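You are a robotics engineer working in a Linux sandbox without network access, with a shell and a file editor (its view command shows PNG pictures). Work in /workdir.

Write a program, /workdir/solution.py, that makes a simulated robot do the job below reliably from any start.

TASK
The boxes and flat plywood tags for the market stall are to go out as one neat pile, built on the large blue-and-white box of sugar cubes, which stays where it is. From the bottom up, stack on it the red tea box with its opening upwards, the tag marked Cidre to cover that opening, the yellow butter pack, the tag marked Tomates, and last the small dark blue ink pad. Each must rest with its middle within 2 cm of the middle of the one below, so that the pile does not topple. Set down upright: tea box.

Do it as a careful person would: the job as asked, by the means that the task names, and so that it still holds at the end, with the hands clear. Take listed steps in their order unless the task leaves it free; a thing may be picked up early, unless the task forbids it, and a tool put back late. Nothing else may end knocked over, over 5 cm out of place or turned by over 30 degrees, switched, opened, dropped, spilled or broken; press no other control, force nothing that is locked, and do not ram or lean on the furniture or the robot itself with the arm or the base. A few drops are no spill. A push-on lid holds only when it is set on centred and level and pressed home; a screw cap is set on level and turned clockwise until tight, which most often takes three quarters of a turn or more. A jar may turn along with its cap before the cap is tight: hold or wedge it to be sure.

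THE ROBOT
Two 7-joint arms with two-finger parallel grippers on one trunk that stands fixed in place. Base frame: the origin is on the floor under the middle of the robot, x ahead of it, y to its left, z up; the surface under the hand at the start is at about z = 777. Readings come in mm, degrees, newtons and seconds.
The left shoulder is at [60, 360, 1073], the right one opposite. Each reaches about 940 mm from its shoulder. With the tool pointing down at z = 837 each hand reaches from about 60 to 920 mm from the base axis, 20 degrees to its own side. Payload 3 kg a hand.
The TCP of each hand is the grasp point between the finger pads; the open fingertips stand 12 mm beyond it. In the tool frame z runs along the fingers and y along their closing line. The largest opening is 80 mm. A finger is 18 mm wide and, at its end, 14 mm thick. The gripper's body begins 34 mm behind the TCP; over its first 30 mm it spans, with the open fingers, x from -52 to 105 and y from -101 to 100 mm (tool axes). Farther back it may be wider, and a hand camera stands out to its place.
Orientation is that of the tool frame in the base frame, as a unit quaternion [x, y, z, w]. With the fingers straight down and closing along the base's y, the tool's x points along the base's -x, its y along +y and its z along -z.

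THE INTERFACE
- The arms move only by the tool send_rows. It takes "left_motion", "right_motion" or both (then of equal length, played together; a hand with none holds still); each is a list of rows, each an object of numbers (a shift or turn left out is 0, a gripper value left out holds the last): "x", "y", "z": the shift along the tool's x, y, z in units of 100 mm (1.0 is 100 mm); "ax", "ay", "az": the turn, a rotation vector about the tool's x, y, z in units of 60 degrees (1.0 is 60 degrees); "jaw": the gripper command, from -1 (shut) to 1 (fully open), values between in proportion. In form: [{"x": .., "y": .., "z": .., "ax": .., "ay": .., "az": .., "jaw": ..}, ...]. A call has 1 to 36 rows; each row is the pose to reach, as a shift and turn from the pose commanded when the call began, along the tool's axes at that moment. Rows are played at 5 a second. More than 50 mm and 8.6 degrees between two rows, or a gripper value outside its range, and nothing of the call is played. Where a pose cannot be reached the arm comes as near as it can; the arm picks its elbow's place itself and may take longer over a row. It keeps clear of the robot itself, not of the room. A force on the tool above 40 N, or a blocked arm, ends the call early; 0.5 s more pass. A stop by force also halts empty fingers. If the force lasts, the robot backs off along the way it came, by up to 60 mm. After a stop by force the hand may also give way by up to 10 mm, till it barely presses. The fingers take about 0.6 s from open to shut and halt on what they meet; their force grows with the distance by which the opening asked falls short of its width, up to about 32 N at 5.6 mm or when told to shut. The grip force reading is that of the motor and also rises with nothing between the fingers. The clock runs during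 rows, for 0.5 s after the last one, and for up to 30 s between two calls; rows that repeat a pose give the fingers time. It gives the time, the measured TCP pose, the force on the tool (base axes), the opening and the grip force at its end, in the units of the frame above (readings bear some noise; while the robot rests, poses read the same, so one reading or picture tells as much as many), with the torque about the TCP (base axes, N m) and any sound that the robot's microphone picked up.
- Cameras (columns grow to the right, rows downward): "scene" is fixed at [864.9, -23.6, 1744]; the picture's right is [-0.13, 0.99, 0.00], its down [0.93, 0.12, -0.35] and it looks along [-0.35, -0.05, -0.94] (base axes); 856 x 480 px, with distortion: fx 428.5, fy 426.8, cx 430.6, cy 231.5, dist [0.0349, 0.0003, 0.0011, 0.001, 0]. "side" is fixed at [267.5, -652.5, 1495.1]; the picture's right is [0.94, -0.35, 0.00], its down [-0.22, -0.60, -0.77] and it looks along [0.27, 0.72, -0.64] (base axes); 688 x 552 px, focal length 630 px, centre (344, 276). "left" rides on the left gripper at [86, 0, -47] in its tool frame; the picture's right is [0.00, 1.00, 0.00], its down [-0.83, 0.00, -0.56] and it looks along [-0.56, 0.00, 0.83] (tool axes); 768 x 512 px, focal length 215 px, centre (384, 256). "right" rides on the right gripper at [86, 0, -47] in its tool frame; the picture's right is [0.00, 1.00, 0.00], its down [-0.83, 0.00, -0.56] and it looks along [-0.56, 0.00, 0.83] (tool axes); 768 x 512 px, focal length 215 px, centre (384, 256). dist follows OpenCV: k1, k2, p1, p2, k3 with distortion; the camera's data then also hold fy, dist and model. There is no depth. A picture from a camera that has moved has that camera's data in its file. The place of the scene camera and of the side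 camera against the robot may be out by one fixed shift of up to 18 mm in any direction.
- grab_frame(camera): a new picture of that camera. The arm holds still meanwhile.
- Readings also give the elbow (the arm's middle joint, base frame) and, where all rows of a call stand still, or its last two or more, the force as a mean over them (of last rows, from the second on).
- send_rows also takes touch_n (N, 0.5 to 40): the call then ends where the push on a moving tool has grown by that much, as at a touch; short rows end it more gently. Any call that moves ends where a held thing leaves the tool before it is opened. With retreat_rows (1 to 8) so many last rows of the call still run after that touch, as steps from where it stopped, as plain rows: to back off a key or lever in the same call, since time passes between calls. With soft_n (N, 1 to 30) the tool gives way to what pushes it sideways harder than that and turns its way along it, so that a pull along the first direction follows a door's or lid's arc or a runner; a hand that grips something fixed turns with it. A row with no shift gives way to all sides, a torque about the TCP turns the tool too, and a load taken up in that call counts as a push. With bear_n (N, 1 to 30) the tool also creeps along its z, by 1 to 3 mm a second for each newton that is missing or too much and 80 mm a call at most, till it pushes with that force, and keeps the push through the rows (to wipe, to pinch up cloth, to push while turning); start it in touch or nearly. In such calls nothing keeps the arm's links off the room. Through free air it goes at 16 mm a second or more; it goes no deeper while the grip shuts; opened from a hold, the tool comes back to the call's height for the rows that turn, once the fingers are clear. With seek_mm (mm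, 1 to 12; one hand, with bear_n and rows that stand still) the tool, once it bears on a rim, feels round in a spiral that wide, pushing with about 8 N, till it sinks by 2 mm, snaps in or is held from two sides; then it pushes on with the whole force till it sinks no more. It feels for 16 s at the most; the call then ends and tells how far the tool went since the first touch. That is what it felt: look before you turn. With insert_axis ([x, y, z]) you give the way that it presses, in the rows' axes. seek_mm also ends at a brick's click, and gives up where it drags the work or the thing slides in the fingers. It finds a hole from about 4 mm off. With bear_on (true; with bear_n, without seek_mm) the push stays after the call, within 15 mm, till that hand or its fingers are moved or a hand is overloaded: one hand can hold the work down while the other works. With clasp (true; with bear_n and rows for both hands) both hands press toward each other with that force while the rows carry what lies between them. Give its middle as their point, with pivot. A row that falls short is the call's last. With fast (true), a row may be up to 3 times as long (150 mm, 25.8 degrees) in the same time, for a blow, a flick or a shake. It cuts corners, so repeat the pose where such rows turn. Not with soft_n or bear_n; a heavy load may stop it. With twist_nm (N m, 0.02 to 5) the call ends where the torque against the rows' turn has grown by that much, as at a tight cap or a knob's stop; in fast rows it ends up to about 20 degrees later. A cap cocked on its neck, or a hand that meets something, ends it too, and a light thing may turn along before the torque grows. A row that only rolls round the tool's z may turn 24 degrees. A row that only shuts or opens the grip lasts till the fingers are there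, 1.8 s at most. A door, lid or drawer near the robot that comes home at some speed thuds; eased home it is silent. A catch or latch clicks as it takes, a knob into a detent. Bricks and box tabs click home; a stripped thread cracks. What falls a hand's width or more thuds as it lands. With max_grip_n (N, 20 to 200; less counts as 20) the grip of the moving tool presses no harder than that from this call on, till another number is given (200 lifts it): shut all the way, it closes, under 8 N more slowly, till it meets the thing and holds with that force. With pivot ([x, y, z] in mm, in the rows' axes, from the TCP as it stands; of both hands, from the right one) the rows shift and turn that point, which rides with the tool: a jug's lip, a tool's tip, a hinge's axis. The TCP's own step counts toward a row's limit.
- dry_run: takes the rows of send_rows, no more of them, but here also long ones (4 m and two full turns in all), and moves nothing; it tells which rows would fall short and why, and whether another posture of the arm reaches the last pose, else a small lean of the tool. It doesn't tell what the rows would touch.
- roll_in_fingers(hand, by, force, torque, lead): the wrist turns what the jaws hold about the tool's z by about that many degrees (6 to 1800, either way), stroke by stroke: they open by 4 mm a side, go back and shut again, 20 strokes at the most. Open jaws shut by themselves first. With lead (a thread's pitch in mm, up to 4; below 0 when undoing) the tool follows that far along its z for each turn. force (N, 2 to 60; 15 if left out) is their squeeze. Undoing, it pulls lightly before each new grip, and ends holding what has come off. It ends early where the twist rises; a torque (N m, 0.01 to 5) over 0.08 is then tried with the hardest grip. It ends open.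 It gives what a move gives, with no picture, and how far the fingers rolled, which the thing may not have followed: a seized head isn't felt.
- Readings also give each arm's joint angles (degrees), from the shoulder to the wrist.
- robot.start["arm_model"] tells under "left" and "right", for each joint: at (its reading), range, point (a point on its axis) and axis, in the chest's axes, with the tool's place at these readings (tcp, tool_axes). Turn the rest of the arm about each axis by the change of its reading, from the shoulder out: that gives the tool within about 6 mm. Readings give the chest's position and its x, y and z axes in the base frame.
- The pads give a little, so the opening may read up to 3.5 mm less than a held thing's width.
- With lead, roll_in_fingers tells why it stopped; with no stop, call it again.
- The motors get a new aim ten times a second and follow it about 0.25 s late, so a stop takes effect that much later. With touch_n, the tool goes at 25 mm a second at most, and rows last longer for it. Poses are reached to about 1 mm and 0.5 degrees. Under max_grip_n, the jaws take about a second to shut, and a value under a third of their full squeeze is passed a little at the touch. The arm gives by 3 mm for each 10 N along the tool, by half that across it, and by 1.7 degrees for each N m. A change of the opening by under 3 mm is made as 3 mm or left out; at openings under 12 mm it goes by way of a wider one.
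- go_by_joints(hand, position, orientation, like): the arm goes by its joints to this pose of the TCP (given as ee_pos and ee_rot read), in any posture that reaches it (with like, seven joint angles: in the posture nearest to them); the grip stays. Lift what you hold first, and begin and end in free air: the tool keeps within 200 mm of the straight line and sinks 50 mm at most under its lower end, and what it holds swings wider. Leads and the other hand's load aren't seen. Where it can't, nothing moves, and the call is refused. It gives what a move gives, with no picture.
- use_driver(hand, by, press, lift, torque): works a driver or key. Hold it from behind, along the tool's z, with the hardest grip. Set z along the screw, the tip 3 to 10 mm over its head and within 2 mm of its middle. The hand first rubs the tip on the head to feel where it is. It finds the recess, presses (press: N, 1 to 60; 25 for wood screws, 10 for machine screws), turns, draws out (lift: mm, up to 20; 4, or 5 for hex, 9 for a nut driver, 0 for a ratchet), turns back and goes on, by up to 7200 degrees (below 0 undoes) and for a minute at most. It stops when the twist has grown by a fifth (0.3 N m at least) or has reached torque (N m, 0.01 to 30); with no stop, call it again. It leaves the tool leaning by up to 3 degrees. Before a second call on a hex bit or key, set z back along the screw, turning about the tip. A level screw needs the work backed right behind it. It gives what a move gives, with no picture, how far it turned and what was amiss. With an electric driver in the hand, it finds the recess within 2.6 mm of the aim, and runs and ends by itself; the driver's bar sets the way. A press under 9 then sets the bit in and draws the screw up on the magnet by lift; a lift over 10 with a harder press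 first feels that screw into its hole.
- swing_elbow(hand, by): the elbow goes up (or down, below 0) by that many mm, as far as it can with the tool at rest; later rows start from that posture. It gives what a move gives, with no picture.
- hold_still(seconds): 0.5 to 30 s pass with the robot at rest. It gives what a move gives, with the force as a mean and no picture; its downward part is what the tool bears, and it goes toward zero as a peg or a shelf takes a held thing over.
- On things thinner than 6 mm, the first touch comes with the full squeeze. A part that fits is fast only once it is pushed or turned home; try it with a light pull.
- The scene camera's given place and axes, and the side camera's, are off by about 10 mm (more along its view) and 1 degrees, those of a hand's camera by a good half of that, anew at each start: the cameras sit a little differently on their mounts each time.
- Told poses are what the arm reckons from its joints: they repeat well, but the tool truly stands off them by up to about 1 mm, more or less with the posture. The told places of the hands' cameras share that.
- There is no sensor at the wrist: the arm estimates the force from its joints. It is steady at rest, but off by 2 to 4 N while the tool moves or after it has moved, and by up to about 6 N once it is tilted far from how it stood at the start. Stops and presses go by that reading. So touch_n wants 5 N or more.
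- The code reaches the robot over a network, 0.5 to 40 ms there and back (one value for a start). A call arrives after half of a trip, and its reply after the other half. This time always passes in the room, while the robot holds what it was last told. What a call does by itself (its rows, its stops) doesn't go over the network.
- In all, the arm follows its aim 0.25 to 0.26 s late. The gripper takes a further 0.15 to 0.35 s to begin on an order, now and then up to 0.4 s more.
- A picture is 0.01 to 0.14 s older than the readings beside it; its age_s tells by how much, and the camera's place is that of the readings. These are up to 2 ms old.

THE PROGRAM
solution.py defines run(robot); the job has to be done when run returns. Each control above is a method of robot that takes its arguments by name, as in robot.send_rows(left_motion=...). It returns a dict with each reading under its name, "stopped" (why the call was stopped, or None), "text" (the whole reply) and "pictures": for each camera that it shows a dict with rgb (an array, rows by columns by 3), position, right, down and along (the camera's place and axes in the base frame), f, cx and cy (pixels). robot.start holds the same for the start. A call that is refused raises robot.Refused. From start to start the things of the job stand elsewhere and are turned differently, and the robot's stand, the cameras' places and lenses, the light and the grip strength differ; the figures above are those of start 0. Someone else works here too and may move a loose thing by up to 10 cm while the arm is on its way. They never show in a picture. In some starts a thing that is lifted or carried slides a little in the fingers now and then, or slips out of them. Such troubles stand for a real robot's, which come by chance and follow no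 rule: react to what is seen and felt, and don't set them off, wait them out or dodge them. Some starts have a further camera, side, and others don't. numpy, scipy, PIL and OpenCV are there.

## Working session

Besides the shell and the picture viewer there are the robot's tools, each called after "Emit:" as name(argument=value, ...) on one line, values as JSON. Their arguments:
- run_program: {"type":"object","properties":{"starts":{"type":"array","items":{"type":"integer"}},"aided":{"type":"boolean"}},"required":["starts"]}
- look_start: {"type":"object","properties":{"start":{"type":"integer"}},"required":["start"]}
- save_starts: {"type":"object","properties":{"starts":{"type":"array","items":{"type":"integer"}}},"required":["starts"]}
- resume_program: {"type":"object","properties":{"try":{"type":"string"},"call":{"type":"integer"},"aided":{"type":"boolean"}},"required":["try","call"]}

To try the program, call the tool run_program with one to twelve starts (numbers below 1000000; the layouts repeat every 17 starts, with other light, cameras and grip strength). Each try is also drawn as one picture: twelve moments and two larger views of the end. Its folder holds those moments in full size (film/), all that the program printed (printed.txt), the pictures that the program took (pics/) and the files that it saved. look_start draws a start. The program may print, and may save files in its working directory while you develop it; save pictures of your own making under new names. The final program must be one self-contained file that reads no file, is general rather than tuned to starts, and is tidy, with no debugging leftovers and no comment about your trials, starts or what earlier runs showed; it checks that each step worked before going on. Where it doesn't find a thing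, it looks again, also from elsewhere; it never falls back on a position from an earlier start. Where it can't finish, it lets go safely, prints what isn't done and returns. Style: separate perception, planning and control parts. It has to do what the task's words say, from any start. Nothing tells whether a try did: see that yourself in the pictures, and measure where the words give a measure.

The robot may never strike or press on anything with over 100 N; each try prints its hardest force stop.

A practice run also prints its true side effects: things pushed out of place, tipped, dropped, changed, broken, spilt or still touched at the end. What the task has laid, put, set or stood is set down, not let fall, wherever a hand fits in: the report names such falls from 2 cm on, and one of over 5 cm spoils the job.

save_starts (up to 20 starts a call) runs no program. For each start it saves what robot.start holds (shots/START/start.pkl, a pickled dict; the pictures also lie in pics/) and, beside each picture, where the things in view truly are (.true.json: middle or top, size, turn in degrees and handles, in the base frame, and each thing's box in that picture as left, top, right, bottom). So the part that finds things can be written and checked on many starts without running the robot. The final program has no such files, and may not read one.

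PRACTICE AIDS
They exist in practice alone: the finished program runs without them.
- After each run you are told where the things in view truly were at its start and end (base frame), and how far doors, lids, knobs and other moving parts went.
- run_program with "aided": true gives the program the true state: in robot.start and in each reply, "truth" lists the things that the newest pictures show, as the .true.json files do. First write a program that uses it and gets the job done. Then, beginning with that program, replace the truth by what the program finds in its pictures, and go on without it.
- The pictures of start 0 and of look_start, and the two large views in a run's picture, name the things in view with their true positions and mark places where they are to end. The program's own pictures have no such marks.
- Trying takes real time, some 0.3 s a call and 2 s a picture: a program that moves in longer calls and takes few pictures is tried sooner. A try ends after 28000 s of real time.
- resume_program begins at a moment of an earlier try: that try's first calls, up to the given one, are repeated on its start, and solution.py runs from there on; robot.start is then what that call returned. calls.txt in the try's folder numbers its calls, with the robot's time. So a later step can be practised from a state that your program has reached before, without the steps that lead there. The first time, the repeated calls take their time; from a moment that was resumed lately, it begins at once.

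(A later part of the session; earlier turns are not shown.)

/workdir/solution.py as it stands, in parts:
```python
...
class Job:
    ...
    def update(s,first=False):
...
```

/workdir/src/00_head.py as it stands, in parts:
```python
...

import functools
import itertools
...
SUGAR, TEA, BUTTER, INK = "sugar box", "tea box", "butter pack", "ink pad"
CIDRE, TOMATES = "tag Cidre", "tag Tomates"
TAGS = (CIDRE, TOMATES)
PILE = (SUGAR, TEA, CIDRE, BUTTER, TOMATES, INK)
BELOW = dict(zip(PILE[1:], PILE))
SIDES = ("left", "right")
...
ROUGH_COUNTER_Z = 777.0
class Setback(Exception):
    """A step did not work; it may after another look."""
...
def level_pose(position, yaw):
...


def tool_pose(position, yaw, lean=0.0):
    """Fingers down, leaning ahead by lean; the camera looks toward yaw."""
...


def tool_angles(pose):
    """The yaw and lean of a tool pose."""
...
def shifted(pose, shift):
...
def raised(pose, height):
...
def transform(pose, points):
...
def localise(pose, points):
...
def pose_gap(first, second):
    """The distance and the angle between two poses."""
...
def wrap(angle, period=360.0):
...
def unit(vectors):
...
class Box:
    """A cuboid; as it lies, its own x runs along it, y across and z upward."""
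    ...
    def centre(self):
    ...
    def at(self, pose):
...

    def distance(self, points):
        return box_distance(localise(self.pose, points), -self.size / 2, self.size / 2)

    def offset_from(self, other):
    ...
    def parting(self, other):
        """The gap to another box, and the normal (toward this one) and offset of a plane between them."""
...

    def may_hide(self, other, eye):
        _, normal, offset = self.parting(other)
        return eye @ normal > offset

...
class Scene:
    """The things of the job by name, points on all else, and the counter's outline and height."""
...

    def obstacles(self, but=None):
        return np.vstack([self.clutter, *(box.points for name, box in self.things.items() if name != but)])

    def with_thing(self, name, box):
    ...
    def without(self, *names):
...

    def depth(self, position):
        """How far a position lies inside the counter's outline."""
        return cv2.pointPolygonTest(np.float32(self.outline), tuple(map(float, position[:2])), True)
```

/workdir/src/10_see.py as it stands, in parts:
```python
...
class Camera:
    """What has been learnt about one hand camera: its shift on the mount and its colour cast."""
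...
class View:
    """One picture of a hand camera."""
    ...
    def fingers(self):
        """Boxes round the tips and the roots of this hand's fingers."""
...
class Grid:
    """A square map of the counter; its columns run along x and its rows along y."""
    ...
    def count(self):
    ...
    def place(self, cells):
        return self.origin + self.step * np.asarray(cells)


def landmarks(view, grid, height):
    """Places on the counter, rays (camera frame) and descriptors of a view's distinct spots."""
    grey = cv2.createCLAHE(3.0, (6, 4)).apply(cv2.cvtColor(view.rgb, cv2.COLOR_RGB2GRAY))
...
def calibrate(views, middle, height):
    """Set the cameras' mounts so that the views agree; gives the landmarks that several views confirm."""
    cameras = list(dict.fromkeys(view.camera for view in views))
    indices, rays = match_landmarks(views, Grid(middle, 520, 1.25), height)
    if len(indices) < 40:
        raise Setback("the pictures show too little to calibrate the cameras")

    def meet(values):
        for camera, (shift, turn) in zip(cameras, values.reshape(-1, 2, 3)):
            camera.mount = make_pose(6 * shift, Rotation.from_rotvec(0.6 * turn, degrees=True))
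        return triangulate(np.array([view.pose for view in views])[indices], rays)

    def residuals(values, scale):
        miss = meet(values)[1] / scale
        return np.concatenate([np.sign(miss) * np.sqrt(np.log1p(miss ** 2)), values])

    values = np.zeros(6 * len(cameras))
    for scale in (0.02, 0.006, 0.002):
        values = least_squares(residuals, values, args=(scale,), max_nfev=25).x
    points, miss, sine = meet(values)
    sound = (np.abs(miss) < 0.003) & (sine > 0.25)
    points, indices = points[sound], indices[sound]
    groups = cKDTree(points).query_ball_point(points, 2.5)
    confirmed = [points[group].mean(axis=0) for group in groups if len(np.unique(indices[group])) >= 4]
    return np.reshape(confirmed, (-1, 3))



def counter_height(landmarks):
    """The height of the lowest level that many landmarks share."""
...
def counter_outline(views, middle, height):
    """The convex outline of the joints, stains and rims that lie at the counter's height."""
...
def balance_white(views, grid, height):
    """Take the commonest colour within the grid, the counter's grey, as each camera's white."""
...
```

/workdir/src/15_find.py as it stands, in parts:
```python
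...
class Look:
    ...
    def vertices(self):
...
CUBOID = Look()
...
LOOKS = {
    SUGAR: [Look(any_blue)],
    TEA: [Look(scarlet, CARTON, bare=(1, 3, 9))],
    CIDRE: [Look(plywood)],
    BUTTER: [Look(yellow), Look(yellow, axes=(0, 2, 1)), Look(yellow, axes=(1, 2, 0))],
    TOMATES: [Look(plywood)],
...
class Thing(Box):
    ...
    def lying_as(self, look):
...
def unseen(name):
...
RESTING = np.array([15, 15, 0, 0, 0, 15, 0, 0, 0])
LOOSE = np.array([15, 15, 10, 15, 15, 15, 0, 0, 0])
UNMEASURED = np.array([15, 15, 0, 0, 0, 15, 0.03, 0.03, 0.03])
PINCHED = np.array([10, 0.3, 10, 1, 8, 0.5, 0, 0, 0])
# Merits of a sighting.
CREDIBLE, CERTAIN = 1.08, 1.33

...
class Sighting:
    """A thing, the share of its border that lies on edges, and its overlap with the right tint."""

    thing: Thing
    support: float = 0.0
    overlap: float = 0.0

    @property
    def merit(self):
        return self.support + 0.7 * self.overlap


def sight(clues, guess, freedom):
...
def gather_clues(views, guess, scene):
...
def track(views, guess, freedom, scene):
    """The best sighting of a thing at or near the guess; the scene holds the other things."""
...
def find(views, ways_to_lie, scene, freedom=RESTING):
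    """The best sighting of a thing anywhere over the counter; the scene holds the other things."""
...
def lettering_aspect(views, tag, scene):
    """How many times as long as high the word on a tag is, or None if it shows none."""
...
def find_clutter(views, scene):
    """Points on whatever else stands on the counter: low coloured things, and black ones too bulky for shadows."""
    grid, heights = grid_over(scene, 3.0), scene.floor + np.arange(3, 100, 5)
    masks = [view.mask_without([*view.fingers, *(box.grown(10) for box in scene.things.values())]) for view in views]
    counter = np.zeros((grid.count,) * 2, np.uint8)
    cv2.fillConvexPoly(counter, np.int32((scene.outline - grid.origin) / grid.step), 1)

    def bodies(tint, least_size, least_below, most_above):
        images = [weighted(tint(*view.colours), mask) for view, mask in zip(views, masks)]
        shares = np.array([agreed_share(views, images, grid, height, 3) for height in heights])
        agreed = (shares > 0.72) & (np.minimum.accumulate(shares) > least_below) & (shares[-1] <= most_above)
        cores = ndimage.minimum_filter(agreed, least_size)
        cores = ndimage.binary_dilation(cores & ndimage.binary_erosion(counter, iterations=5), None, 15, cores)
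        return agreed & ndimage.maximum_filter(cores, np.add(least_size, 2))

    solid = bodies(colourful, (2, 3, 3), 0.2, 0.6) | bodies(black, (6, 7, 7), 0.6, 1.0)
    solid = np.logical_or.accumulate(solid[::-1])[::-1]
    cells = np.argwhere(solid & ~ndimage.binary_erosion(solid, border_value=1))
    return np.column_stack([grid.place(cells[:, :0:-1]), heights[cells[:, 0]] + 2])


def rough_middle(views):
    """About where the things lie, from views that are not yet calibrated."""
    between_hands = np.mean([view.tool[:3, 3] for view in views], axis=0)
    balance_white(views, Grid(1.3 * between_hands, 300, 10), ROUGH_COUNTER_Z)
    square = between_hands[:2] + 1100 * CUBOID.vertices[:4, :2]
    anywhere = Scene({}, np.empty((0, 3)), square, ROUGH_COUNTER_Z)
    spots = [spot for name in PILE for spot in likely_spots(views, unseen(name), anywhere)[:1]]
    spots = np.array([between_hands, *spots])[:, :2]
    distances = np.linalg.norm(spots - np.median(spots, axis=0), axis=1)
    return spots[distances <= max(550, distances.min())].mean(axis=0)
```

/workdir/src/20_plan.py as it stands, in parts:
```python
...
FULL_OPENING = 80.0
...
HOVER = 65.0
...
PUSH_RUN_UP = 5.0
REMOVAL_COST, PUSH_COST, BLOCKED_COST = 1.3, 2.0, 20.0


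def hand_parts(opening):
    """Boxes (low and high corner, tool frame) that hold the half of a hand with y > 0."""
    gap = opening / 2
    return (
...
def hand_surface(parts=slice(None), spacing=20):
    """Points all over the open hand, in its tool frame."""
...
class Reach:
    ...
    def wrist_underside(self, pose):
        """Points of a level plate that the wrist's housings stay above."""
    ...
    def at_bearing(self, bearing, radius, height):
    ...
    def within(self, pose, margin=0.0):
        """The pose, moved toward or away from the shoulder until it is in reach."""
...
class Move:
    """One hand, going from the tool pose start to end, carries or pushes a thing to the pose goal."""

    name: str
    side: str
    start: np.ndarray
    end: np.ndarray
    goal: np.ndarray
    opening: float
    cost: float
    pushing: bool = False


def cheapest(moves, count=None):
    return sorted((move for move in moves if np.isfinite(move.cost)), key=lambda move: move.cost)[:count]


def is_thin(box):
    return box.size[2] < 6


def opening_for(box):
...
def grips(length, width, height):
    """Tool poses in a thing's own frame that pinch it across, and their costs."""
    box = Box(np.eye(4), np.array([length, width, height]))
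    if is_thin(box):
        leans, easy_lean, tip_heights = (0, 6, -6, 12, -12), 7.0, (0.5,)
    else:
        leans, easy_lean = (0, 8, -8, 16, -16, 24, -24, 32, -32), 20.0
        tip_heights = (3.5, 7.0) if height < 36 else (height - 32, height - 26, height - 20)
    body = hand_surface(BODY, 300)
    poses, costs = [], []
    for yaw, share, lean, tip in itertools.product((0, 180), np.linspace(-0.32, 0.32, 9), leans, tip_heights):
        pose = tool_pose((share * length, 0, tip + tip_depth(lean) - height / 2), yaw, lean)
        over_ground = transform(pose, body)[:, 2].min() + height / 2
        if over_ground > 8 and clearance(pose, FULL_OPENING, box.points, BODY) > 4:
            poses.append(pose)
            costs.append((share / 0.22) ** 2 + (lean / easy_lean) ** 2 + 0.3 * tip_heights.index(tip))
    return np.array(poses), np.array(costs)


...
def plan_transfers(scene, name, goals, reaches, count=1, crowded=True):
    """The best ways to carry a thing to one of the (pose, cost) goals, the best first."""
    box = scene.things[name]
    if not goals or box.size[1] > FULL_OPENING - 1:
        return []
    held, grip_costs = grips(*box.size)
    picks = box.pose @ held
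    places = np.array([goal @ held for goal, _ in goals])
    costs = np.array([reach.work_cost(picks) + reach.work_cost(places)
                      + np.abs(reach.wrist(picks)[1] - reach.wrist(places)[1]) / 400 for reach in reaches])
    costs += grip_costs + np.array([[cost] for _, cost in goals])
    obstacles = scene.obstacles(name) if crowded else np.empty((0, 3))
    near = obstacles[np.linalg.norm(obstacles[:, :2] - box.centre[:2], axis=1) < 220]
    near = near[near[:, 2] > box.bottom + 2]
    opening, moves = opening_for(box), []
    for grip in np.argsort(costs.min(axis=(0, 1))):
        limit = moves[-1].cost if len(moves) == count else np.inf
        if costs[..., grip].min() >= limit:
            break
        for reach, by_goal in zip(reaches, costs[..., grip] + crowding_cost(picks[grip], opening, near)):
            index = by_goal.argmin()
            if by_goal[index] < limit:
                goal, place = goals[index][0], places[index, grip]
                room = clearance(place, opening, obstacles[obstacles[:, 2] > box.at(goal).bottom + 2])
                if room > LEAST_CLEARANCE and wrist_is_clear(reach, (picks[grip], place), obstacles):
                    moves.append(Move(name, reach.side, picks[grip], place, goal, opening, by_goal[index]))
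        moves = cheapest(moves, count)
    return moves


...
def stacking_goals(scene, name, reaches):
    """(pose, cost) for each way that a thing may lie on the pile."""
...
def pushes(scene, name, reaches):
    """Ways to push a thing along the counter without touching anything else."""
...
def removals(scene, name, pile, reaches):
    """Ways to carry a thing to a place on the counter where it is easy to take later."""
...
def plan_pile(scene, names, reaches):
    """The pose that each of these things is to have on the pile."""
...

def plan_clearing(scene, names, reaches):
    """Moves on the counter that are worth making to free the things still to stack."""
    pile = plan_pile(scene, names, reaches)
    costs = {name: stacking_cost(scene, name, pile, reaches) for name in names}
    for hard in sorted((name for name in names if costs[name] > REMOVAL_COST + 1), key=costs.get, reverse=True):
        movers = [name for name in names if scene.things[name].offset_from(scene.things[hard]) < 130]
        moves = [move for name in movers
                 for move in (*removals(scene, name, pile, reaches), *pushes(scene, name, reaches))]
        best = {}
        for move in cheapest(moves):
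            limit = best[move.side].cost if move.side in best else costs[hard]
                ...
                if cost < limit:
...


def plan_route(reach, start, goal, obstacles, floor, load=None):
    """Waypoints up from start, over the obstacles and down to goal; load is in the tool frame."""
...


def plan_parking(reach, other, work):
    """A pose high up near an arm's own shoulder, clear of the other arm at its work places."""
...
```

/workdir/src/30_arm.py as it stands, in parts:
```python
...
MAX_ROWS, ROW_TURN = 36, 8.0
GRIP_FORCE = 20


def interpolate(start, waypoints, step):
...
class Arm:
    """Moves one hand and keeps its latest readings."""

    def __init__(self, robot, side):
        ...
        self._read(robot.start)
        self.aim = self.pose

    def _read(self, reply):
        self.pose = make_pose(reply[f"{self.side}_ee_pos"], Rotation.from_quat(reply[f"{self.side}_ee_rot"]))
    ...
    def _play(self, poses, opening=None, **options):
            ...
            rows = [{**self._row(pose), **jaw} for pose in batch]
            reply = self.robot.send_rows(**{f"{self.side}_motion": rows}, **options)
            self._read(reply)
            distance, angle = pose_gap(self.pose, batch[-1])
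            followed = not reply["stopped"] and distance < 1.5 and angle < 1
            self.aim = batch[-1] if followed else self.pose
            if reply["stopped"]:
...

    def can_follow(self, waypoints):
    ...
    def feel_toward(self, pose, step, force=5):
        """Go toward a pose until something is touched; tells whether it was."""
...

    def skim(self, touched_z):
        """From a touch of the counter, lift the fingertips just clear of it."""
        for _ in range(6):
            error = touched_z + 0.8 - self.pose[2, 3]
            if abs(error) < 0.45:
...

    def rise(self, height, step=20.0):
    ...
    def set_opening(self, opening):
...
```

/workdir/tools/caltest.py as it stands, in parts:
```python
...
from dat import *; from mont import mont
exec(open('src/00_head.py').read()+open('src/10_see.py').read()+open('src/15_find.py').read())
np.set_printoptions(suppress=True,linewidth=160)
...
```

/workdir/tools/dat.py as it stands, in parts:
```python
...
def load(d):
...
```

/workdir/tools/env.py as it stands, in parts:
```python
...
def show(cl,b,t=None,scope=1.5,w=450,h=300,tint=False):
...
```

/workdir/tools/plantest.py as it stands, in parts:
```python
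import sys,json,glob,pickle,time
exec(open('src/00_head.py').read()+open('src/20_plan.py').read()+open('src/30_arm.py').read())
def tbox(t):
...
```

```bash
cd /workdir && cp -r src src_bak1 && python3 - <<'E'
import re
def sub(f,a,b,n=1):
    s=open(f).read(); assert s.count(a)>=1,(f,a); open(f,'w').write(s.replace(a,b) if n==0 else s.replace(a,b,n))
H='src/00_head.py'
sub(H,'''    def distance(self, points):''','''    def levelled(self):
        """The level box that holds this one."""
        pose = level_pose(self.centre, self.yaw)
        return replace(self, pose=pose, size=np.ptp(localise(pose, self.corners), axis=0).round(3))

    def distance(self, points):''')
sub(H,'''    def may_hide(self''','''    def rests_on(self, other):
        gap, normal, _ = self.parting(other)
        return gap < 8 and normal[2] > 0.7 and self.centre[2] > other.centre[2] + 1

    def may_hide(self''')
sub(H,'''    def depth(self, position):''','''    def is_burdened(self, name):
        return any(other.rests_on(self.things[name]) for other in self.without(name).things.values())

    def depth(self, position):''')
s=open(H).read().rstrip()+'''


def unexplored(middle):
    """A bare, wide counter of about the right height."""
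    square = middle[:2] + 550 * np.array([(1, 1), (-1, 1), (-1, -1), (1, -1)])
    return Scene({}, np.empty((0, 3)), square, ROUGH_COUNTER_Z)


'''
open(H,'w').write(s)
sub('src/10_see.py','''        return self.origin + self.step * np.asarray(cells)
''','''        return self.origin + self.step * np.asarray(cells)

    def cells(self, places):
        return np.int32(np.clip((places[..., :2] - self.origin) / self.step + 0.5, 0, self.count - 1))
''')
sub('src/10_see.py','(-1, 3))\n\n\n\ndef','(-1, 3))\n\n\ndef')
F='src/15_find.py'
sub(F,'np.int32((scene.outline - grid.origin) / grid.step)','grid.cells(scene.outline)')
sub(F,'CREDIBLE, CERTAIN = 1.08, 1.33','FAIR, CREDIBLE, CERTAIN = 0.85, 1.08, 1.33')
sub(F,'''    square = between_hands[:2] + 1100 * CUBOID.vertices[:4, :2]
    anywhere = Scene({}, np.empty((0, 3)), square, ROUGH_COUNTER_Z)
''','')
sub(F,'unseen(name), anywhere)','unseen(name), unexplored(between_hands))')
s=open(F).read().rstrip()+'''


def map_counter(views, middle):
    """Calibrate the cameras by the views, and give the bare counter."""
    floor = counter_height(calibrate(views, middle, ROUGH_COUNTER_Z))
    balance_white(views, Grid(middle, 200, 5), floor)
    return Scene({}, np.empty((0, 3)), counter_outline(views, middle, floor), floor)


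def name_tags(views, scene):
    """The scene with the tags' names exchanged if the longer word, Tomates, is on the wrong one."""
    evidence = 0.0
    for name, sign in ((CIDRE, 1), (TOMATES, -1)):
        if name in scene.things and (aspect := lettering_aspect(views, scene.things[name], scene.without(name))):
            evidence += sign * np.log(aspect / 3.4)
    names = {CIDRE: TOMATES, TOMATES: CIDRE} if evidence > 0 else {}
    return replace(scene, things={names.get(name, name): thing for name, thing in scene.things.items()})


def add_missing(views, scene, last_seen):
    """The scene with those of its missing things that the views show."""
    missing = scene.missing
    for name in sorted(missing, key=TAGS.__contains__):
        thing, freedom = (last_seen[name], RESTING) if name in last_seen else (unseen(name), UNMEASURED)
        sighting = find(views, [thing.lying_as(look) for look in LOOKS[name]], scene, freedom)
        if sighting.merit > FAIR:
            outline = cv2.convexHull(np.float32([*scene.outline, sighting.thing.centre[:2]]))[:, 0]
            scene = replace(scene, outline=outline).with_thing(name, sighting.thing)
    return name_tags(views, scene) if set(TAGS) <= set(missing) else scene


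def recheck(views, scene, name):
    """The best sighting of a thing about where the scene has it."""
    thing = scene.things[name]
    return track(views, thing, RESTING if thing.tilt < 0.1 else LOOSE, scene.without(name))


def review(views, scene, place):
    """The scene with the things round a place as the views show them, and without those that are gone."""
    for name in sorted(scene.things, key=lambda name: -scene.things[name].top):
        if np.linalg.norm(scene.things[name].centre[:2] - place[:2]) < 220:
            sighting, burdened = recheck(views, scene, name), scene.is_burdened(name)
            if sighting.merit > (CERTAIN if burdened else FAIR):
                scene = scene.with_thing(name, sighting.thing)
            elif not burdened:
                scene = scene.without(name)
    return scene


def held_as_seen(view, expected, scene):
    """A thing between the fingers: as expected, unless the view shows that it has slid."""
    sighting = track([view], expected, PINCHED, scene)
    distance, angle = pose_gap(sighting.thing.pose, expected.pose)
    return sighting.thing if sighting.merit > CREDIBLE and (distance > 4 or angle > 4) else expected


'''
open(F,'w').write(s)
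sub(H,'''    def obstacles(self''','''    @property
    def missing(self):
        return [name for name in PILE if name not in self.things]

    def obstacles(self''')
P='src/20_plan.py'
s=open(P).read()
i=s.index('def plan_route'); j=s.index('def plan_parking')
s=s[:i]+'''def is_stacked(scene, name, tolerance):
    """Whether a thing lies level on the middle of the one that belongs under it."""
    if name not in scene.things or BELOW[name] not in scene.things:
        return False
    box, below = scene.things[name], scene.things[BELOW[name]]
    covers = name != CIDRE or abs(wrap(box.yaw - below.yaw, 180)) < tolerance
    return covers and box.tilt < ASKEW and abs(box.bottom - below.top) < 12 and box.offset_from(below) < tolerance


def unstacked(scene, tolerance=NEAT_OFFSET):
    """The things that are not yet in their places, from the bottom up."""
    def in_place(name):
        return is_stacked(scene, name, GREATEST_OFFSET if name in scene.things and scene.is_burdened(name) else tolerance)

    return list(itertools.dropwhile(in_place, PILE[1:]))


def plan_next(scene, reaches):
    """Moves that bring the pile on, the best first."""
    names = list(itertools.takewhile(scene.things.__contains__, unstacked(scene)))
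    if not names or SUGAR not in scene.things:
        return
    pile = plan_pile(scene, names, reaches)
    for name in names:
        if scene.things[name].tilt > ASKEW:
            level = scene.with_thing(name, scene.things[name].levelled())
            yield from cheapest([*removals(level, name, pile, reaches), *pushes(level, name, reaches)], 12)
    if scene.things[names[0]].tilt <= ASKEW:
        yield from plan_clearing(scene, pile, reaches)
        yield from plan_transfers(scene, names[0], stacking_goals(scene, names[0], reaches), reaches, 16)


def headroom(load):
    """How far a carried thing is kept above others; a tall one may slide down in the fingers."""
    return 22 + min(load.size[2] / 2.5, 16)


def safe_heights(reach, poses, scene, load=None):
    """For each tool pose, the least height that keeps the hand and its load (tool frame) off everything."""
    grid, obstacles = Grid(reach.shoulder, 1200, 5.0), scene.obstacles()
    tops = np.full((grid.count,) * 2, scene.floor + (80.0 if load is None else 5.0))
    np.maximum.at(tops, tuple(grid.cells(obstacles).T), obstacles[:, 2])
    tops = ndimage.maximum_filter(tops, 11)
    hand, heights = hand_surface(), []
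    for pose in poses:
        points = np.vstack([transform(pose, hand), reach.wrist_underside(pose)]) - (0, 0, 20)
        if load is not None:
            points = np.vstack([points, transform(raised(pose, -headroom(load)), load.points)])
        heights.append(pose[2, 3] + (tops[tuple(grid.cells(points).T)] - points[:, 2]).max())
    return np.array(heights)


def plan_route(reach, start, goal, scene, load=None):
    """Waypoints up from start, over everything in the scene and down to goal."""
    sweep = np.array(reach.sweep(start, goal))
    heights = safe_heights(reach, sweep, scene, load)
    heights[[0, -1]] = np.maximum(heights[[0, -1]], (start[2, 3], goal[2, 3]))
    steps_apart = np.abs(np.subtract.outer(*[np.arange(len(sweep))] * 2))
    heights = (heights - 30 * np.maximum(steps_apart - 1, 0)).max(axis=1)
    heights = np.minimum(np.maximum.accumulate(heights), np.maximum.accumulate(heights[::-1])[::-1])
    return [*(reach.within(raised(pose, height - pose[2, 3])) for pose, height in zip(sweep, heights)), goal]


def plan_lookouts(reach, place, scene, farthest):
    """Tool poses from which the hand's camera sees a place from several sides."""
    bearing = reach.bearing(place)
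    radius = np.clip(np.linalg.norm(place[:2] - reach.shoulder[:2]), 450, farthest)
    frame = level_pose(reach.at_bearing(bearing, radius, scene.floor), bearing)
    poses = [reach.within(frame @ tool_pose(position, yaw, lean), 20) for position, yaw, lean in LOOKOUTS]
    heights = safe_heights(reach, poses, scene) + 25
    return [reach.within(raised(pose, max(height - pose[2, 3], 0)), 10) for pose, height in zip(poses, heights)]


'''+s[j:]
s=s.replace('''def plan_clearing(scene, names, reaches):
    """Moves on the counter that are worth making to free the things still to stack."""
    pile = plan_pile(scene, names, reaches)
''','''def plan_clearing(scene, pile, reaches):
    """Moves on the counter that are worth making to free the things still to stack."""
    names = list(pile)
''')
s=s.replace('''REMOVAL_COST, PUSH_COST''','''NEAT_OFFSET, GREATEST_OFFSET = 11.0, 19.0
ASKEW = 5.0
REMOVAL_COST, PUSH_COST''',1)
s=s.replace('''BLOCKED_COST = 1.3, 2.0, 20.0
''','''BLOCKED_COST = 1.3, 2.0, 20.0

# The tool's position (ahead, leftward, upward), yaw and lean for looking at a place.
LOOKOUTS = (((-30, 0, 290), 0, 0), ((0, 60, 230), -65, 0), ((50, 0, 200), 0, -22),
            ((0, -60, 230), 65, 0), ((0, 0, 190), 0, 14))
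''')
s=s.replace("(height - 32, height - 26, height - 20)","(max(height - 36, 5), height - 28, height - 20)")
s=s.replace("    picks = box.pose @ held\n","    picks = box.levelled().pose @ held\n")
s=s.replace("if not goals or box.size[1] > FULL_OPENING - 1:","if not goals or box.size[1] > FULL_OPENING - 3 or scene.is_burdened(name):")
open(P,'w').write(s.rstrip()+'\n\n\n')
E
cat > src/40_job.py <<'E'
class Job:
    """Looks, picks a move, makes it and checks it, until the pile stands."""

    def __init__(self, robot):
        self.arms = {side: Arm(robot, side) for side in SIDES}
        self.reaches = [arm.reach for arm in self.arms.values()]
        self.middle = rough_middle([arm.view_in(robot.start) for arm in self.arms.values()])
        self.scene = unexplored(self.middle)
        self.last_seen, self.missed, self.failed = {}, {}, []

    def run(self):
        self.survey()
        for _ in range(MOST_MOVES):
            if not unstacked(self.scene):
                return
            move = self.choose()
            if move is None:
                self.failed.clear()
                self.look_again(self.middle)
                move = self.choose()
            if move is None:
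                raise Setback("no move is left that would bring the pile on")
            self.attempt(move)

    def finish(self):
        for arm in self.arms.values():
            with contextlib.suppress(Setback):
                self.park(arm, [box.centre for box in self.scene.things.values()] + [self.middle])
        for name in self.scene.missing:
            print(f"The {name} was not found.")
        left_over = unstacked(self.scene, GREATEST_OFFSET)
        print(f"Not stacked: {', '.join(left_over)}." if left_over else "The pile stands.")

    # Getting about

    def other(self, arm):
        return next(other for other in self.arms.values() if other is not arm)

    def travel(self, arm, goal, opening=None):
        route = plan_route(arm.reach, arm.aim, goal, self.scene, arm.load)
        arm.move(route, 40 if arm.load is None else 30, opening)

    def park(self, arm, work):
        pose = plan_parking(arm.reach, self.other(arm).reach, work)
        if pose_gap(pose, arm.aim)[0] > 10:
            self.travel(arm, pose)

    def make_room(self, arm, work):
        with contextlib.suppress(Setback):
            self.park(self.other(arm), [*work, arm.aim[:3, 3]])

    # Looking

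    def look_around(self, arm, place, farthest):
        poses = plan_lookouts(arm.reach, place, self.scene, farthest)
        self.make_room(arm, [pose[:3, 3] for pose in poses])
        views = []
        for pose in poses:
            if arm.can_follow(arm.reach.sweep(arm.aim, pose)):
                with contextlib.suppress(Setback):
                    self.travel(arm, pose, FULL_OPENING)
                views.append(arm.look())
        return views

    def places_to_search(self, first):
        yield first
        for name in self.scene.missing:
            if name in self.last_seen and np.linalg.norm(self.last_seen[name].centre[:2] - first[:2]) > 80:
                yield self.last_seen[name].centre
        ahead = unit(self.middle)
        yield from self.middle + 200 * np.array([ahead[::-1] * (-1, 1), ahead[::-1] * (1, -1), ahead])

    def survey(self):
        """Calibrate the cameras, and map the counter and all that is on it."""
        views = []
        for place in self.places_to_search(self.middle):
            views += [view for arm in self.arms.values() for view in self.look_around(arm, place, 620)]
            with contextlib.suppress(Setback):
                self.scene = add_missing(views, map_counter(views, self.middle), {})
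                self.scene = replace(self.scene, clutter=find_clutter(views, self.scene))
            if not self.scene.missing:
                return

    def look_again(self, place):
        """Bring the scene round a place up to date, and search on until nothing is missing."""
        self.last_seen.update(self.scene.things)
        for spot in self.places_to_search(place):
            views = []
            for arm in sorted(self.arms.values(), key=lambda arm: np.linalg.norm(arm.aim[:2, 3] - spot[:2])):
                views += self.look_around(arm, spot, 750)
                if len(views) > 2:
                    self.scene = add_missing(views, review(views, self.scene, spot), self.last_seen)
                    if not self.scene.missing:
                        return

    def expect(self, view, name):
        """A thing as a close view shows it, which has to be where the scene has it."""
        known, sighting = self.scene.things[name], recheck([view], self.scene, name)
        distance, angle = pose_gap(known.pose, sighting.thing.pose)
        if sighting.merit > FAIR and distance < 8 and angle < 8:
            return sighting.thing
        # A thing that was missed here before has since been found here from several sides.
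        if name in self.missed and self.missed[name].offset_from(known) < 5:
            return known
        self.missed[name] = known
        raise Setback(f"the {name} does not show where it should be")

    # Handling

    def choose(self):
        """The best move that has not failed before and that the arm can make."""
        for move in plan_next(self.scene, self.reaches):
            if not any(move.repeats(failed) for failed in self.failed):
                arm = self.arms[move.side]
                self.make_room(arm, [move.start[:3, 3], move.end[:3, 3]])
                if arm.can_follow(move.course(arm.reach, arm.aim)):
                    return move
        return None

    def attempt(self, move):
        arm = self.arms[move.side]
        self.last_seen.update(self.scene.things)
        try:
            self.reach_for(arm, move)
            if move.pushing:
                self.push(arm, move)
            else:
                self.carry(arm, move)
            self.scene = self.scene.with_thing(move.name, self.expect(arm.look(), move.name))
        except Setback as setback:
            print(f"Setback with the {move.name}: {setback}")
            self.failed.append(move)
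            place = arm.pose[:3, 3]
            with contextlib.suppress(Setback):
                arm.withdraw(min(arm.opening + 14, FULL_OPENING) if arm.shut else None)
            self.look_again(place)

    def reach_for(self, arm, move):
        """Bring the hand down beside a thing, going by close views of it."""
        known = self.scene.things[move.name]
        self.travel(arm, raised(move.start, HOVER), move.opening)
        if abs(arm.opening - move.opening) > 3:
            arm.set_opening(move.opening)
        seen = self.expect(arm.look(), move.name)
        self.scene = self.scene.with_thing(move.name, seen)
        start = seen.levelled().pose @ np.linalg.inv(known.levelled().pose) @ move.start
        start[2, 3] = move.start[2, 3]
        arm.move([raised(start, HOVER - 10)])
        if arm.feel_toward(raised(start, 6 if is_thin(known) else 0), 5, force=7):
            raise Setback("the hand met something on its way down")
        if is_thin(known) and arm.feel_toward(raised(start, -6), 1.5):
            arm.skim(1.2 if move.pushing else 0.8)
        if not move.pushing:
            self.expect(arm.look(), move.name)

    def push(self, arm, move):
        thing, way = self.scene.things[move.name], (move.end - move.start)[:3, 3]
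        blocked = arm.feel_toward(shifted(arm.aim, way), 5, force=8)
        arm.move([raised(shifted(arm.aim, -3 * unit(way)), 3)])
        if blocked:
            raise Setback("the push met resistance")
        self.scene = self.scene.with_thing(move.name, thing.at(move.goal))
        arm.withdraw()
        arm.set_opening(FULL_OPENING)

    def carry(self, arm, move):
        """Grip a thing and set it down at the move's goal or, failing that, where it was."""
        thing, origin = self.scene.things[move.name], arm.aim
        arm.grip(thing)
        self.scene = self.scene.without(move.name)
        try:
            arm.rise(headroom(thing) + 5, step=15)
            self.watch_load(arm)
            self.travel(arm, raised(arm.placing(move.end, thing.at(move.goal)), headroom(thing)))
            goal = self.confirm_goal(arm, move, self.watch_load(arm))
            early = arm.lower(arm.placing(arm.aim, goal))
        except Setback:
            if arm.holds():
                self.put_back(arm, origin)
            raise
        self.scene = self.scene.with_thing(move.name, goal.at(raised(goal.pose, early if abs(early) < 8 else 0)))
        arm.withdraw(move.opening)

    def watch_load(self, arm):
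        view = arm.look()
        held = held_as_seen(view, arm.load.at(arm.pose @ arm.load.pose), self.scene)
        arm.load = held.at(np.linalg.inv(arm.pose) @ held.pose)
        return view

    def confirm_goal(self, arm, move, view):
        """The carried thing as it is to lie, once the view has shown that the pile is still there."""
        goal = arm.load.at(move.goal)
        if not is_stacked(self.scene.with_thing(move.name, goal), move.name, NEAT_OFFSET):
            return goal
        held = arm.load.at(arm.pose @ arm.load.pose)
        below = self.scene.things[BELOW[move.name]]
        others = self.scene.with_thing(move.name, held).without(BELOW[move.name])
        sighting = sight(gather_clues([view], below, others), below, RESTING)
        seen = self.accept(BELOW[move.name], sighting)
        return goal.at(shifted(goal.pose, (seen.centre - below.centre) / 2))

    def put_back(self, arm, origin):
        with contextlib.suppress(Setback):
            self.travel(arm, raised(origin, headroom(arm.load)))
        with contextlib.suppress(Setback):
            arm.feel_toward(raised(arm.aim, origin[2, 3] - arm.aim[2, 3]), 3)


def run(robot):
    job = Job(robot)
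    try:
        job.run()
    except Setback as setback:
        print(f"Stopping: {setback}.")
    job.finish()
E
python3 - <<'E'
def sub(f,a,b):
    s=open(f).read(); assert s.count(a)>=1,(f,a); open(f,'w').write(s.replace(a,b,1))
J='/workdir/src/40_job.py'
sub(J,'''    def expect(self, view, name):
        """A thing as a close view shows it, which has to be where the scene has it."""
        known, sighting = self.scene.things[name], recheck([view], self.scene, name)
''','''    def check(self, arm, name):
        """Take a close view of a thing, which has to be where the scene has it."""
        self.scene = self.scene.with_thing(name, self.accept(name, recheck([arm.look()], self.scene, name)))

    def accept(self, name, sighting):
        """A thing as sighted, provided that this bears the scene out."""
        known = self.scene.things[name]
''')
sub(J,"self.scene = self.scene.with_thing(move.name, self.expect(arm.look(), move.name))","self.check(arm, move.name)")
sub(J,'''        seen = self.expect(arm.look(), move.name)
        self.scene = self.scene.with_thing(move.name, seen)
        start = seen.levelled().pose @''','''        self.check(arm, move.name)
        start = self.scene.things[move.name].levelled().pose @''')
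sub(J,"self.expect(arm.look(), move.name)","self.check(arm, move.name)")
P='/workdir/src/20_plan.py'
sub(P,'''    pushing: bool = False
''','''    pushing: bool = False

    def repeats(self, other):
        return self.side == other.side and max(*pose_gap(self.start, other.start), *pose_gap(self.end, other.end)) < 5

    def course(self, reach, now):
        """A few poses that outline the hand's whole way from where it is now."""
        over_start, over_end = raised(self.start, HOVER), raised(self.end, HOVER)
        return [*reach.sweep(now, over_start)[::-4][::-1], self.start,
                *reach.sweep(over_start, over_end)[::-3][::-1], self.end]
''')
A='/workdir/src/30_arm.py'
sub(A,'GRIP_FORCE = 20\n','GRIP_FORCE = 20\nMOST_MOVES = 40\n')
sub(A,'''    """Moves one hand and keeps its latest readings."""''','''    """Moves one hand, and keeps its latest readings and what it holds (in the tool frame)."""''')
sub(A,'''        self.aim = self.pose

''','''        self.aim, self.shut, self.load = self.pose, False, None
        self.camera = Camera(np.eye(4), np.ones(3))

    def view_in(self, reply):
        return View(reply["pictures"][self.side], self.camera, self.pose, self.opening)

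    def look(self):
        return self.view_in(self.robot.grab_frame(camera=self.side))

''')
sub(A,'''            reply = self.robot.send_rows(**{f"{self.side}_motion": rows}, **options)
''','''            try:
                reply = self.robot.send_rows(**{f"{self.side}_motion": rows}, **options)
            except self.robot.Refused as refusal:
                raise Setback(str(refusal)) from refusal
''')
sub(A,'''    def skim(self, touched_z):
        """From a touch of the counter, lift the fingertips just clear of it."""
        for _ in range(6):
            error = touched_z + 0.8 - self.pose[2, 3]''','''    def skim(self, gap):
        """From a touch of the counter, lift the fingertips just clear of it."""
        height = self.pose[2, 3] + gap
        for _ in range(6):
            error = height - self.pose[2, 3]''')
s=open(A).read().rstrip()+'''

    def grip(self, thing):
        """Shut the fingers on a thing, which lines it up between them."""
        self.shut = True
        self.set_opening(0)
        if not min(thing.size[1], thing.levelled().size[1]) - 9 < self.opening < thing.levelled().size[1] + 6:
            raise Setback(f"the fingers shut to {self.opening:.0f} mm")
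        turn = level_pose((0, 0, 0), wrap(tool_angles(self.pose)[0] - thing.yaw, 180))
        held = np.linalg.inv(self.pose) @ shifted(turn @ shifted(thing.pose, -thing.centre), thing.centre)
        held[1, 3] = 0
        self.load = thing.at(held)

    def holds(self):
        self._read(self.robot.hold_still(seconds=1.0))
        return self.opening > self.load.size[1] / 2

    def placing(self, pose, goal):
        """The tool pose, turned like this one, at which the load stands where the goal does."""
        held = self.load.at(pose @ self.load.pose)
        return shifted(pose, (*goal.centre[:2] - held.centre[:2], goal.bottom - held.bottom))

    def lower(self, pose):
        """Bring the load down until it rests; tells how far above the tool pose that was."""
        self.move([raised(pose, max(self.aim[2, 3] - pose[2, 3], 10))], step=10)
        if self.feel_toward(raised(pose, 8), 4):
            self.rise(2)
        if not self.feel_toward(raised(pose, -12 - self.load.at(pose @ self.load.pose).tilt), 1.3):
            raise Setback("there is nothing to set it down on")
        return self.pose[2, 3] - pose[2, 3]

    def withdraw(self, opening=None):
        """Open the fingers that far, and rise."""
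        self.shut, self.load = False, None
        if opening is not None:
            self.set_opening(opening)
        self.rise(HOVER)


'''
open(A,'w').write(s)
sub('/workdir/src/00_head.py','import functools','import contextlib\nimport functools')
E
cat > src/50_spy.py <<'E'

# ---- development only ----
import pickle, time, inspect, traceback
LOG=[]; G={}
np.set_printoptions(suppress=True,linewidth=200)
def _tb(t):
    c=np.array(t['centre']); c[2]=np.mean(t['foot_top_z']); return Box(level_pose(c,t['yaw']),np.array(t['size']))
def _cmp(name,b):
    T=[t for t in G['spy'].truth or [] if 'size' in t and (t['name']==name or ('tag' in t['name'] and name in TAGS))]
    s='at %s yaw %.0f tilt %.0f'%(b.centre.round(),b.yaw,b.tilt)
    if not T: return s+' (no truth)'
    t=min(T,key=lambda t:np.linalg.norm(_tb(t).centre-b.centre)); e=localise(_tb(t).pose,b.centre)
    return s+' err %s %.1f ttilt %s%s'%(e.round(1),wrap(b.yaw-t['yaw'],180),t['tilt'],' BIGERR' if np.linalg.norm(e)>8 else '')
def _sc(sc): return dict(things={n:(b.pose,b.size,LOOKS[n].index(b.look)) for n,b in sc.things.items()},outline=sc.outline,floor=sc.floor)
class Spy:
    def __init__(s,robot): s._r=robot; s.start=robot.start; s.Refused=robot.Refused; s.n=0; s.last=robot.start; s.truth=robot.start.get('truth'); s.at={}
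    def __getattr__(s,k):
        f=getattr(s._r,k)
        def g(**kw):
            o=f(**kw); s.n+=1
            if 'time_s' in o and 'left_ee_pos' in o: s.last=o
            if k=='send_rows':
                side='left' if 'left_motion' in kw else 'right'
                print(f"   #{s.n} t={o['time_s']} {side[0]} n={len(kw[side+'_motion'])} {o[side+'_ee_pos']} F={o[side+'_wrist_force']} w={o[side+'_grip_width']}",(o['stopped'] or '')[:70],o.get('heard') or '')
            if k=='dry_run' and 'every' not in o['text']: print('  dry',o['text'][:200])
            if k=='grab_frame':
                s.truth=o.get('truth'); job=G['job']
                note='/'.join(f.function for f in inspect.stack()[2:6] if f.function in vars(Job))
                for t in s.truth or []:
                    if t['name'] in PILE:
                        n=t['name']
                        if n in s.at and np.linalg.norm(np.subtract(t['centre'],s.at[n][0]))>4 and (n!=G.get('cur') and n!=s.at[n][1] or 'reach_for' in note): print('  !! MOVED',n,s.at[n][0],'->',t['centre'],note)
                        s.at[n]=(t['centre'],G.get('cur'))
                c=kw['camera']; p=dict(o['pictures'][c]); p['rgb']=cv2.imencode('.png',p['rgb'])[1]
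                LOG.append(dict(n=s.n,cam=c,pic=p,truth=s.truth,note=f"{G.get('cur')}:{note}",scene=_sc(job.scene),cams={k:(a.camera.mount,a.camera.white) for k,a in job.arms.items()},read={a:b for a,b in s.last.items() if a not in('pictures','text','truth')}))
            return o
        return g
def _wrap(owner,name,after):
    f=owner[name] if isinstance(owner,dict) else getattr(owner,name)
    def g(*a,**k):
        t0=time.process_time(); r=f(*a,**k); after(r,time.process_time()-t0,*a); return r
    owner.__setitem__(name,g) if isinstance(owner,dict) else setattr(owner,name,g)
def _name(b): return next(n for n in ([G['cur']] if G.get('cur') else [])+list(PILE) if b.look in LOOKS[n])
def _s(s): return 'sup %.2f ov %.2f merit %.2f'%(s.support,s.overlap,s.merit)
_wrap(globals(),'find',lambda r,t,v,*a:print('  FIND #%d'%G['spy'].n,_name(r.thing),len(v),'views',_s(r),_cmp(_name(r.thing),r.thing),r.thing.size.round(),'%.1fs'%t))
_wrap(globals(),'track',lambda r,t,v,g,f,*a:print('  TRACK #%d'%G['spy'].n,_name(r.thing),'held' if f is PINCHED else len(v),_s(r),'gap %.1f %.1f'%pose_gap(g.pose,r.thing.pose),_cmp(_name(r.thing),r.thing)))
_wrap(globals(),'lettering_aspect',lambda r,t,v,tag,sc:print('  LETTER',r,tag.centre.round()))
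_wrap(globals(),'map_counter',lambda r,t,v,m:print('  COUNTER',len(v),'views',round(r.floor,1),[x['foot_top_z'][0] for x in G['spy'].truth or [] if x['name']==SUGAR],'%.1fs'%t))
_wrap(Arm,'lower',lambda r,t,*a:print('  LOWER early %.1f'%r))
def _plan(m,t,job):
    if m is None: return print('NO PLAN')
    G['cur']=m.name; box=job.scene.things[m.name]
    print('PLAN #%d'%G['spy'].n,m.name,'PUSH' if m.pushing else 'STACK' if is_stacked(job.scene.with_thing(m.name,box.at(m.goal)),m.name,5) else 'REMOVE',m.side,'cost %.1f'%m.cost,'grip',localise(box.pose,m.start[:3,3]).round(),np.round(tool_angles(m.start)),np.round(tool_angles(m.end)),'by',(m.goal-box.pose)[:3,3].round(),round(m.opening),'%.1fs'%t)
_wrap(Job,'choose',_plan)
_accept=Job.accept
def _acc(job,name,s):
    if name!=G['cur']: print('  BELOW',name,_s(s),'gap %.1f %.1f'%pose_gap(job.scene.things[name].pose,s.thing.pose),_cmp(name,s.thing))
    return _accept(job,name,s)
Job.accept=_acc
_wrap(Job,'__init__',lambda r,t,job,robot:G.update(job=job))
_run=run
def run(robot):
    G['spy']=Spy(robot)
    try: _run(G['spy'])
    except Exception: print('CRASH',traceback.format_exc())
    st=dict(robot.start); st['pictures']={c:{**p,'rgb':cv2.imencode('.png',p['rgb'])[1]} for c,p in st['pictures'].items()}
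    st['clutter']=G['job'].scene.clutter; st['scene']=_sc(G['job'].scene)
    pickle.dump(st,open('start.pkl','wb'))
    for i in range(0,len(LOG),20): pickle.dump(LOG[i:i+20],open(f'log{i//20}.pkl','wb'))
    print('\n'*3+' '*2500)
E
cat > tools/build.sh <<'E'
#!/bin/bash
cd /workdir; cat src/00_head.py src/10_see.py <(echo) src/15_find.py src/20_plan.py src/30_arm.py src/40_job.py > final.py
if [ "$1" = dev ]; then cat final.py src/50_spy.py > solution.py; else cp final.py solution.py; fi
python3 -c "import solution" && wc -l solution.py; awk 'length>120{print "long line",FNR,length}' final.py
E
chmod +x tools/build.sh; tools/build.sh dev
```

```text
1761 solution.py
long line 1258 122
```

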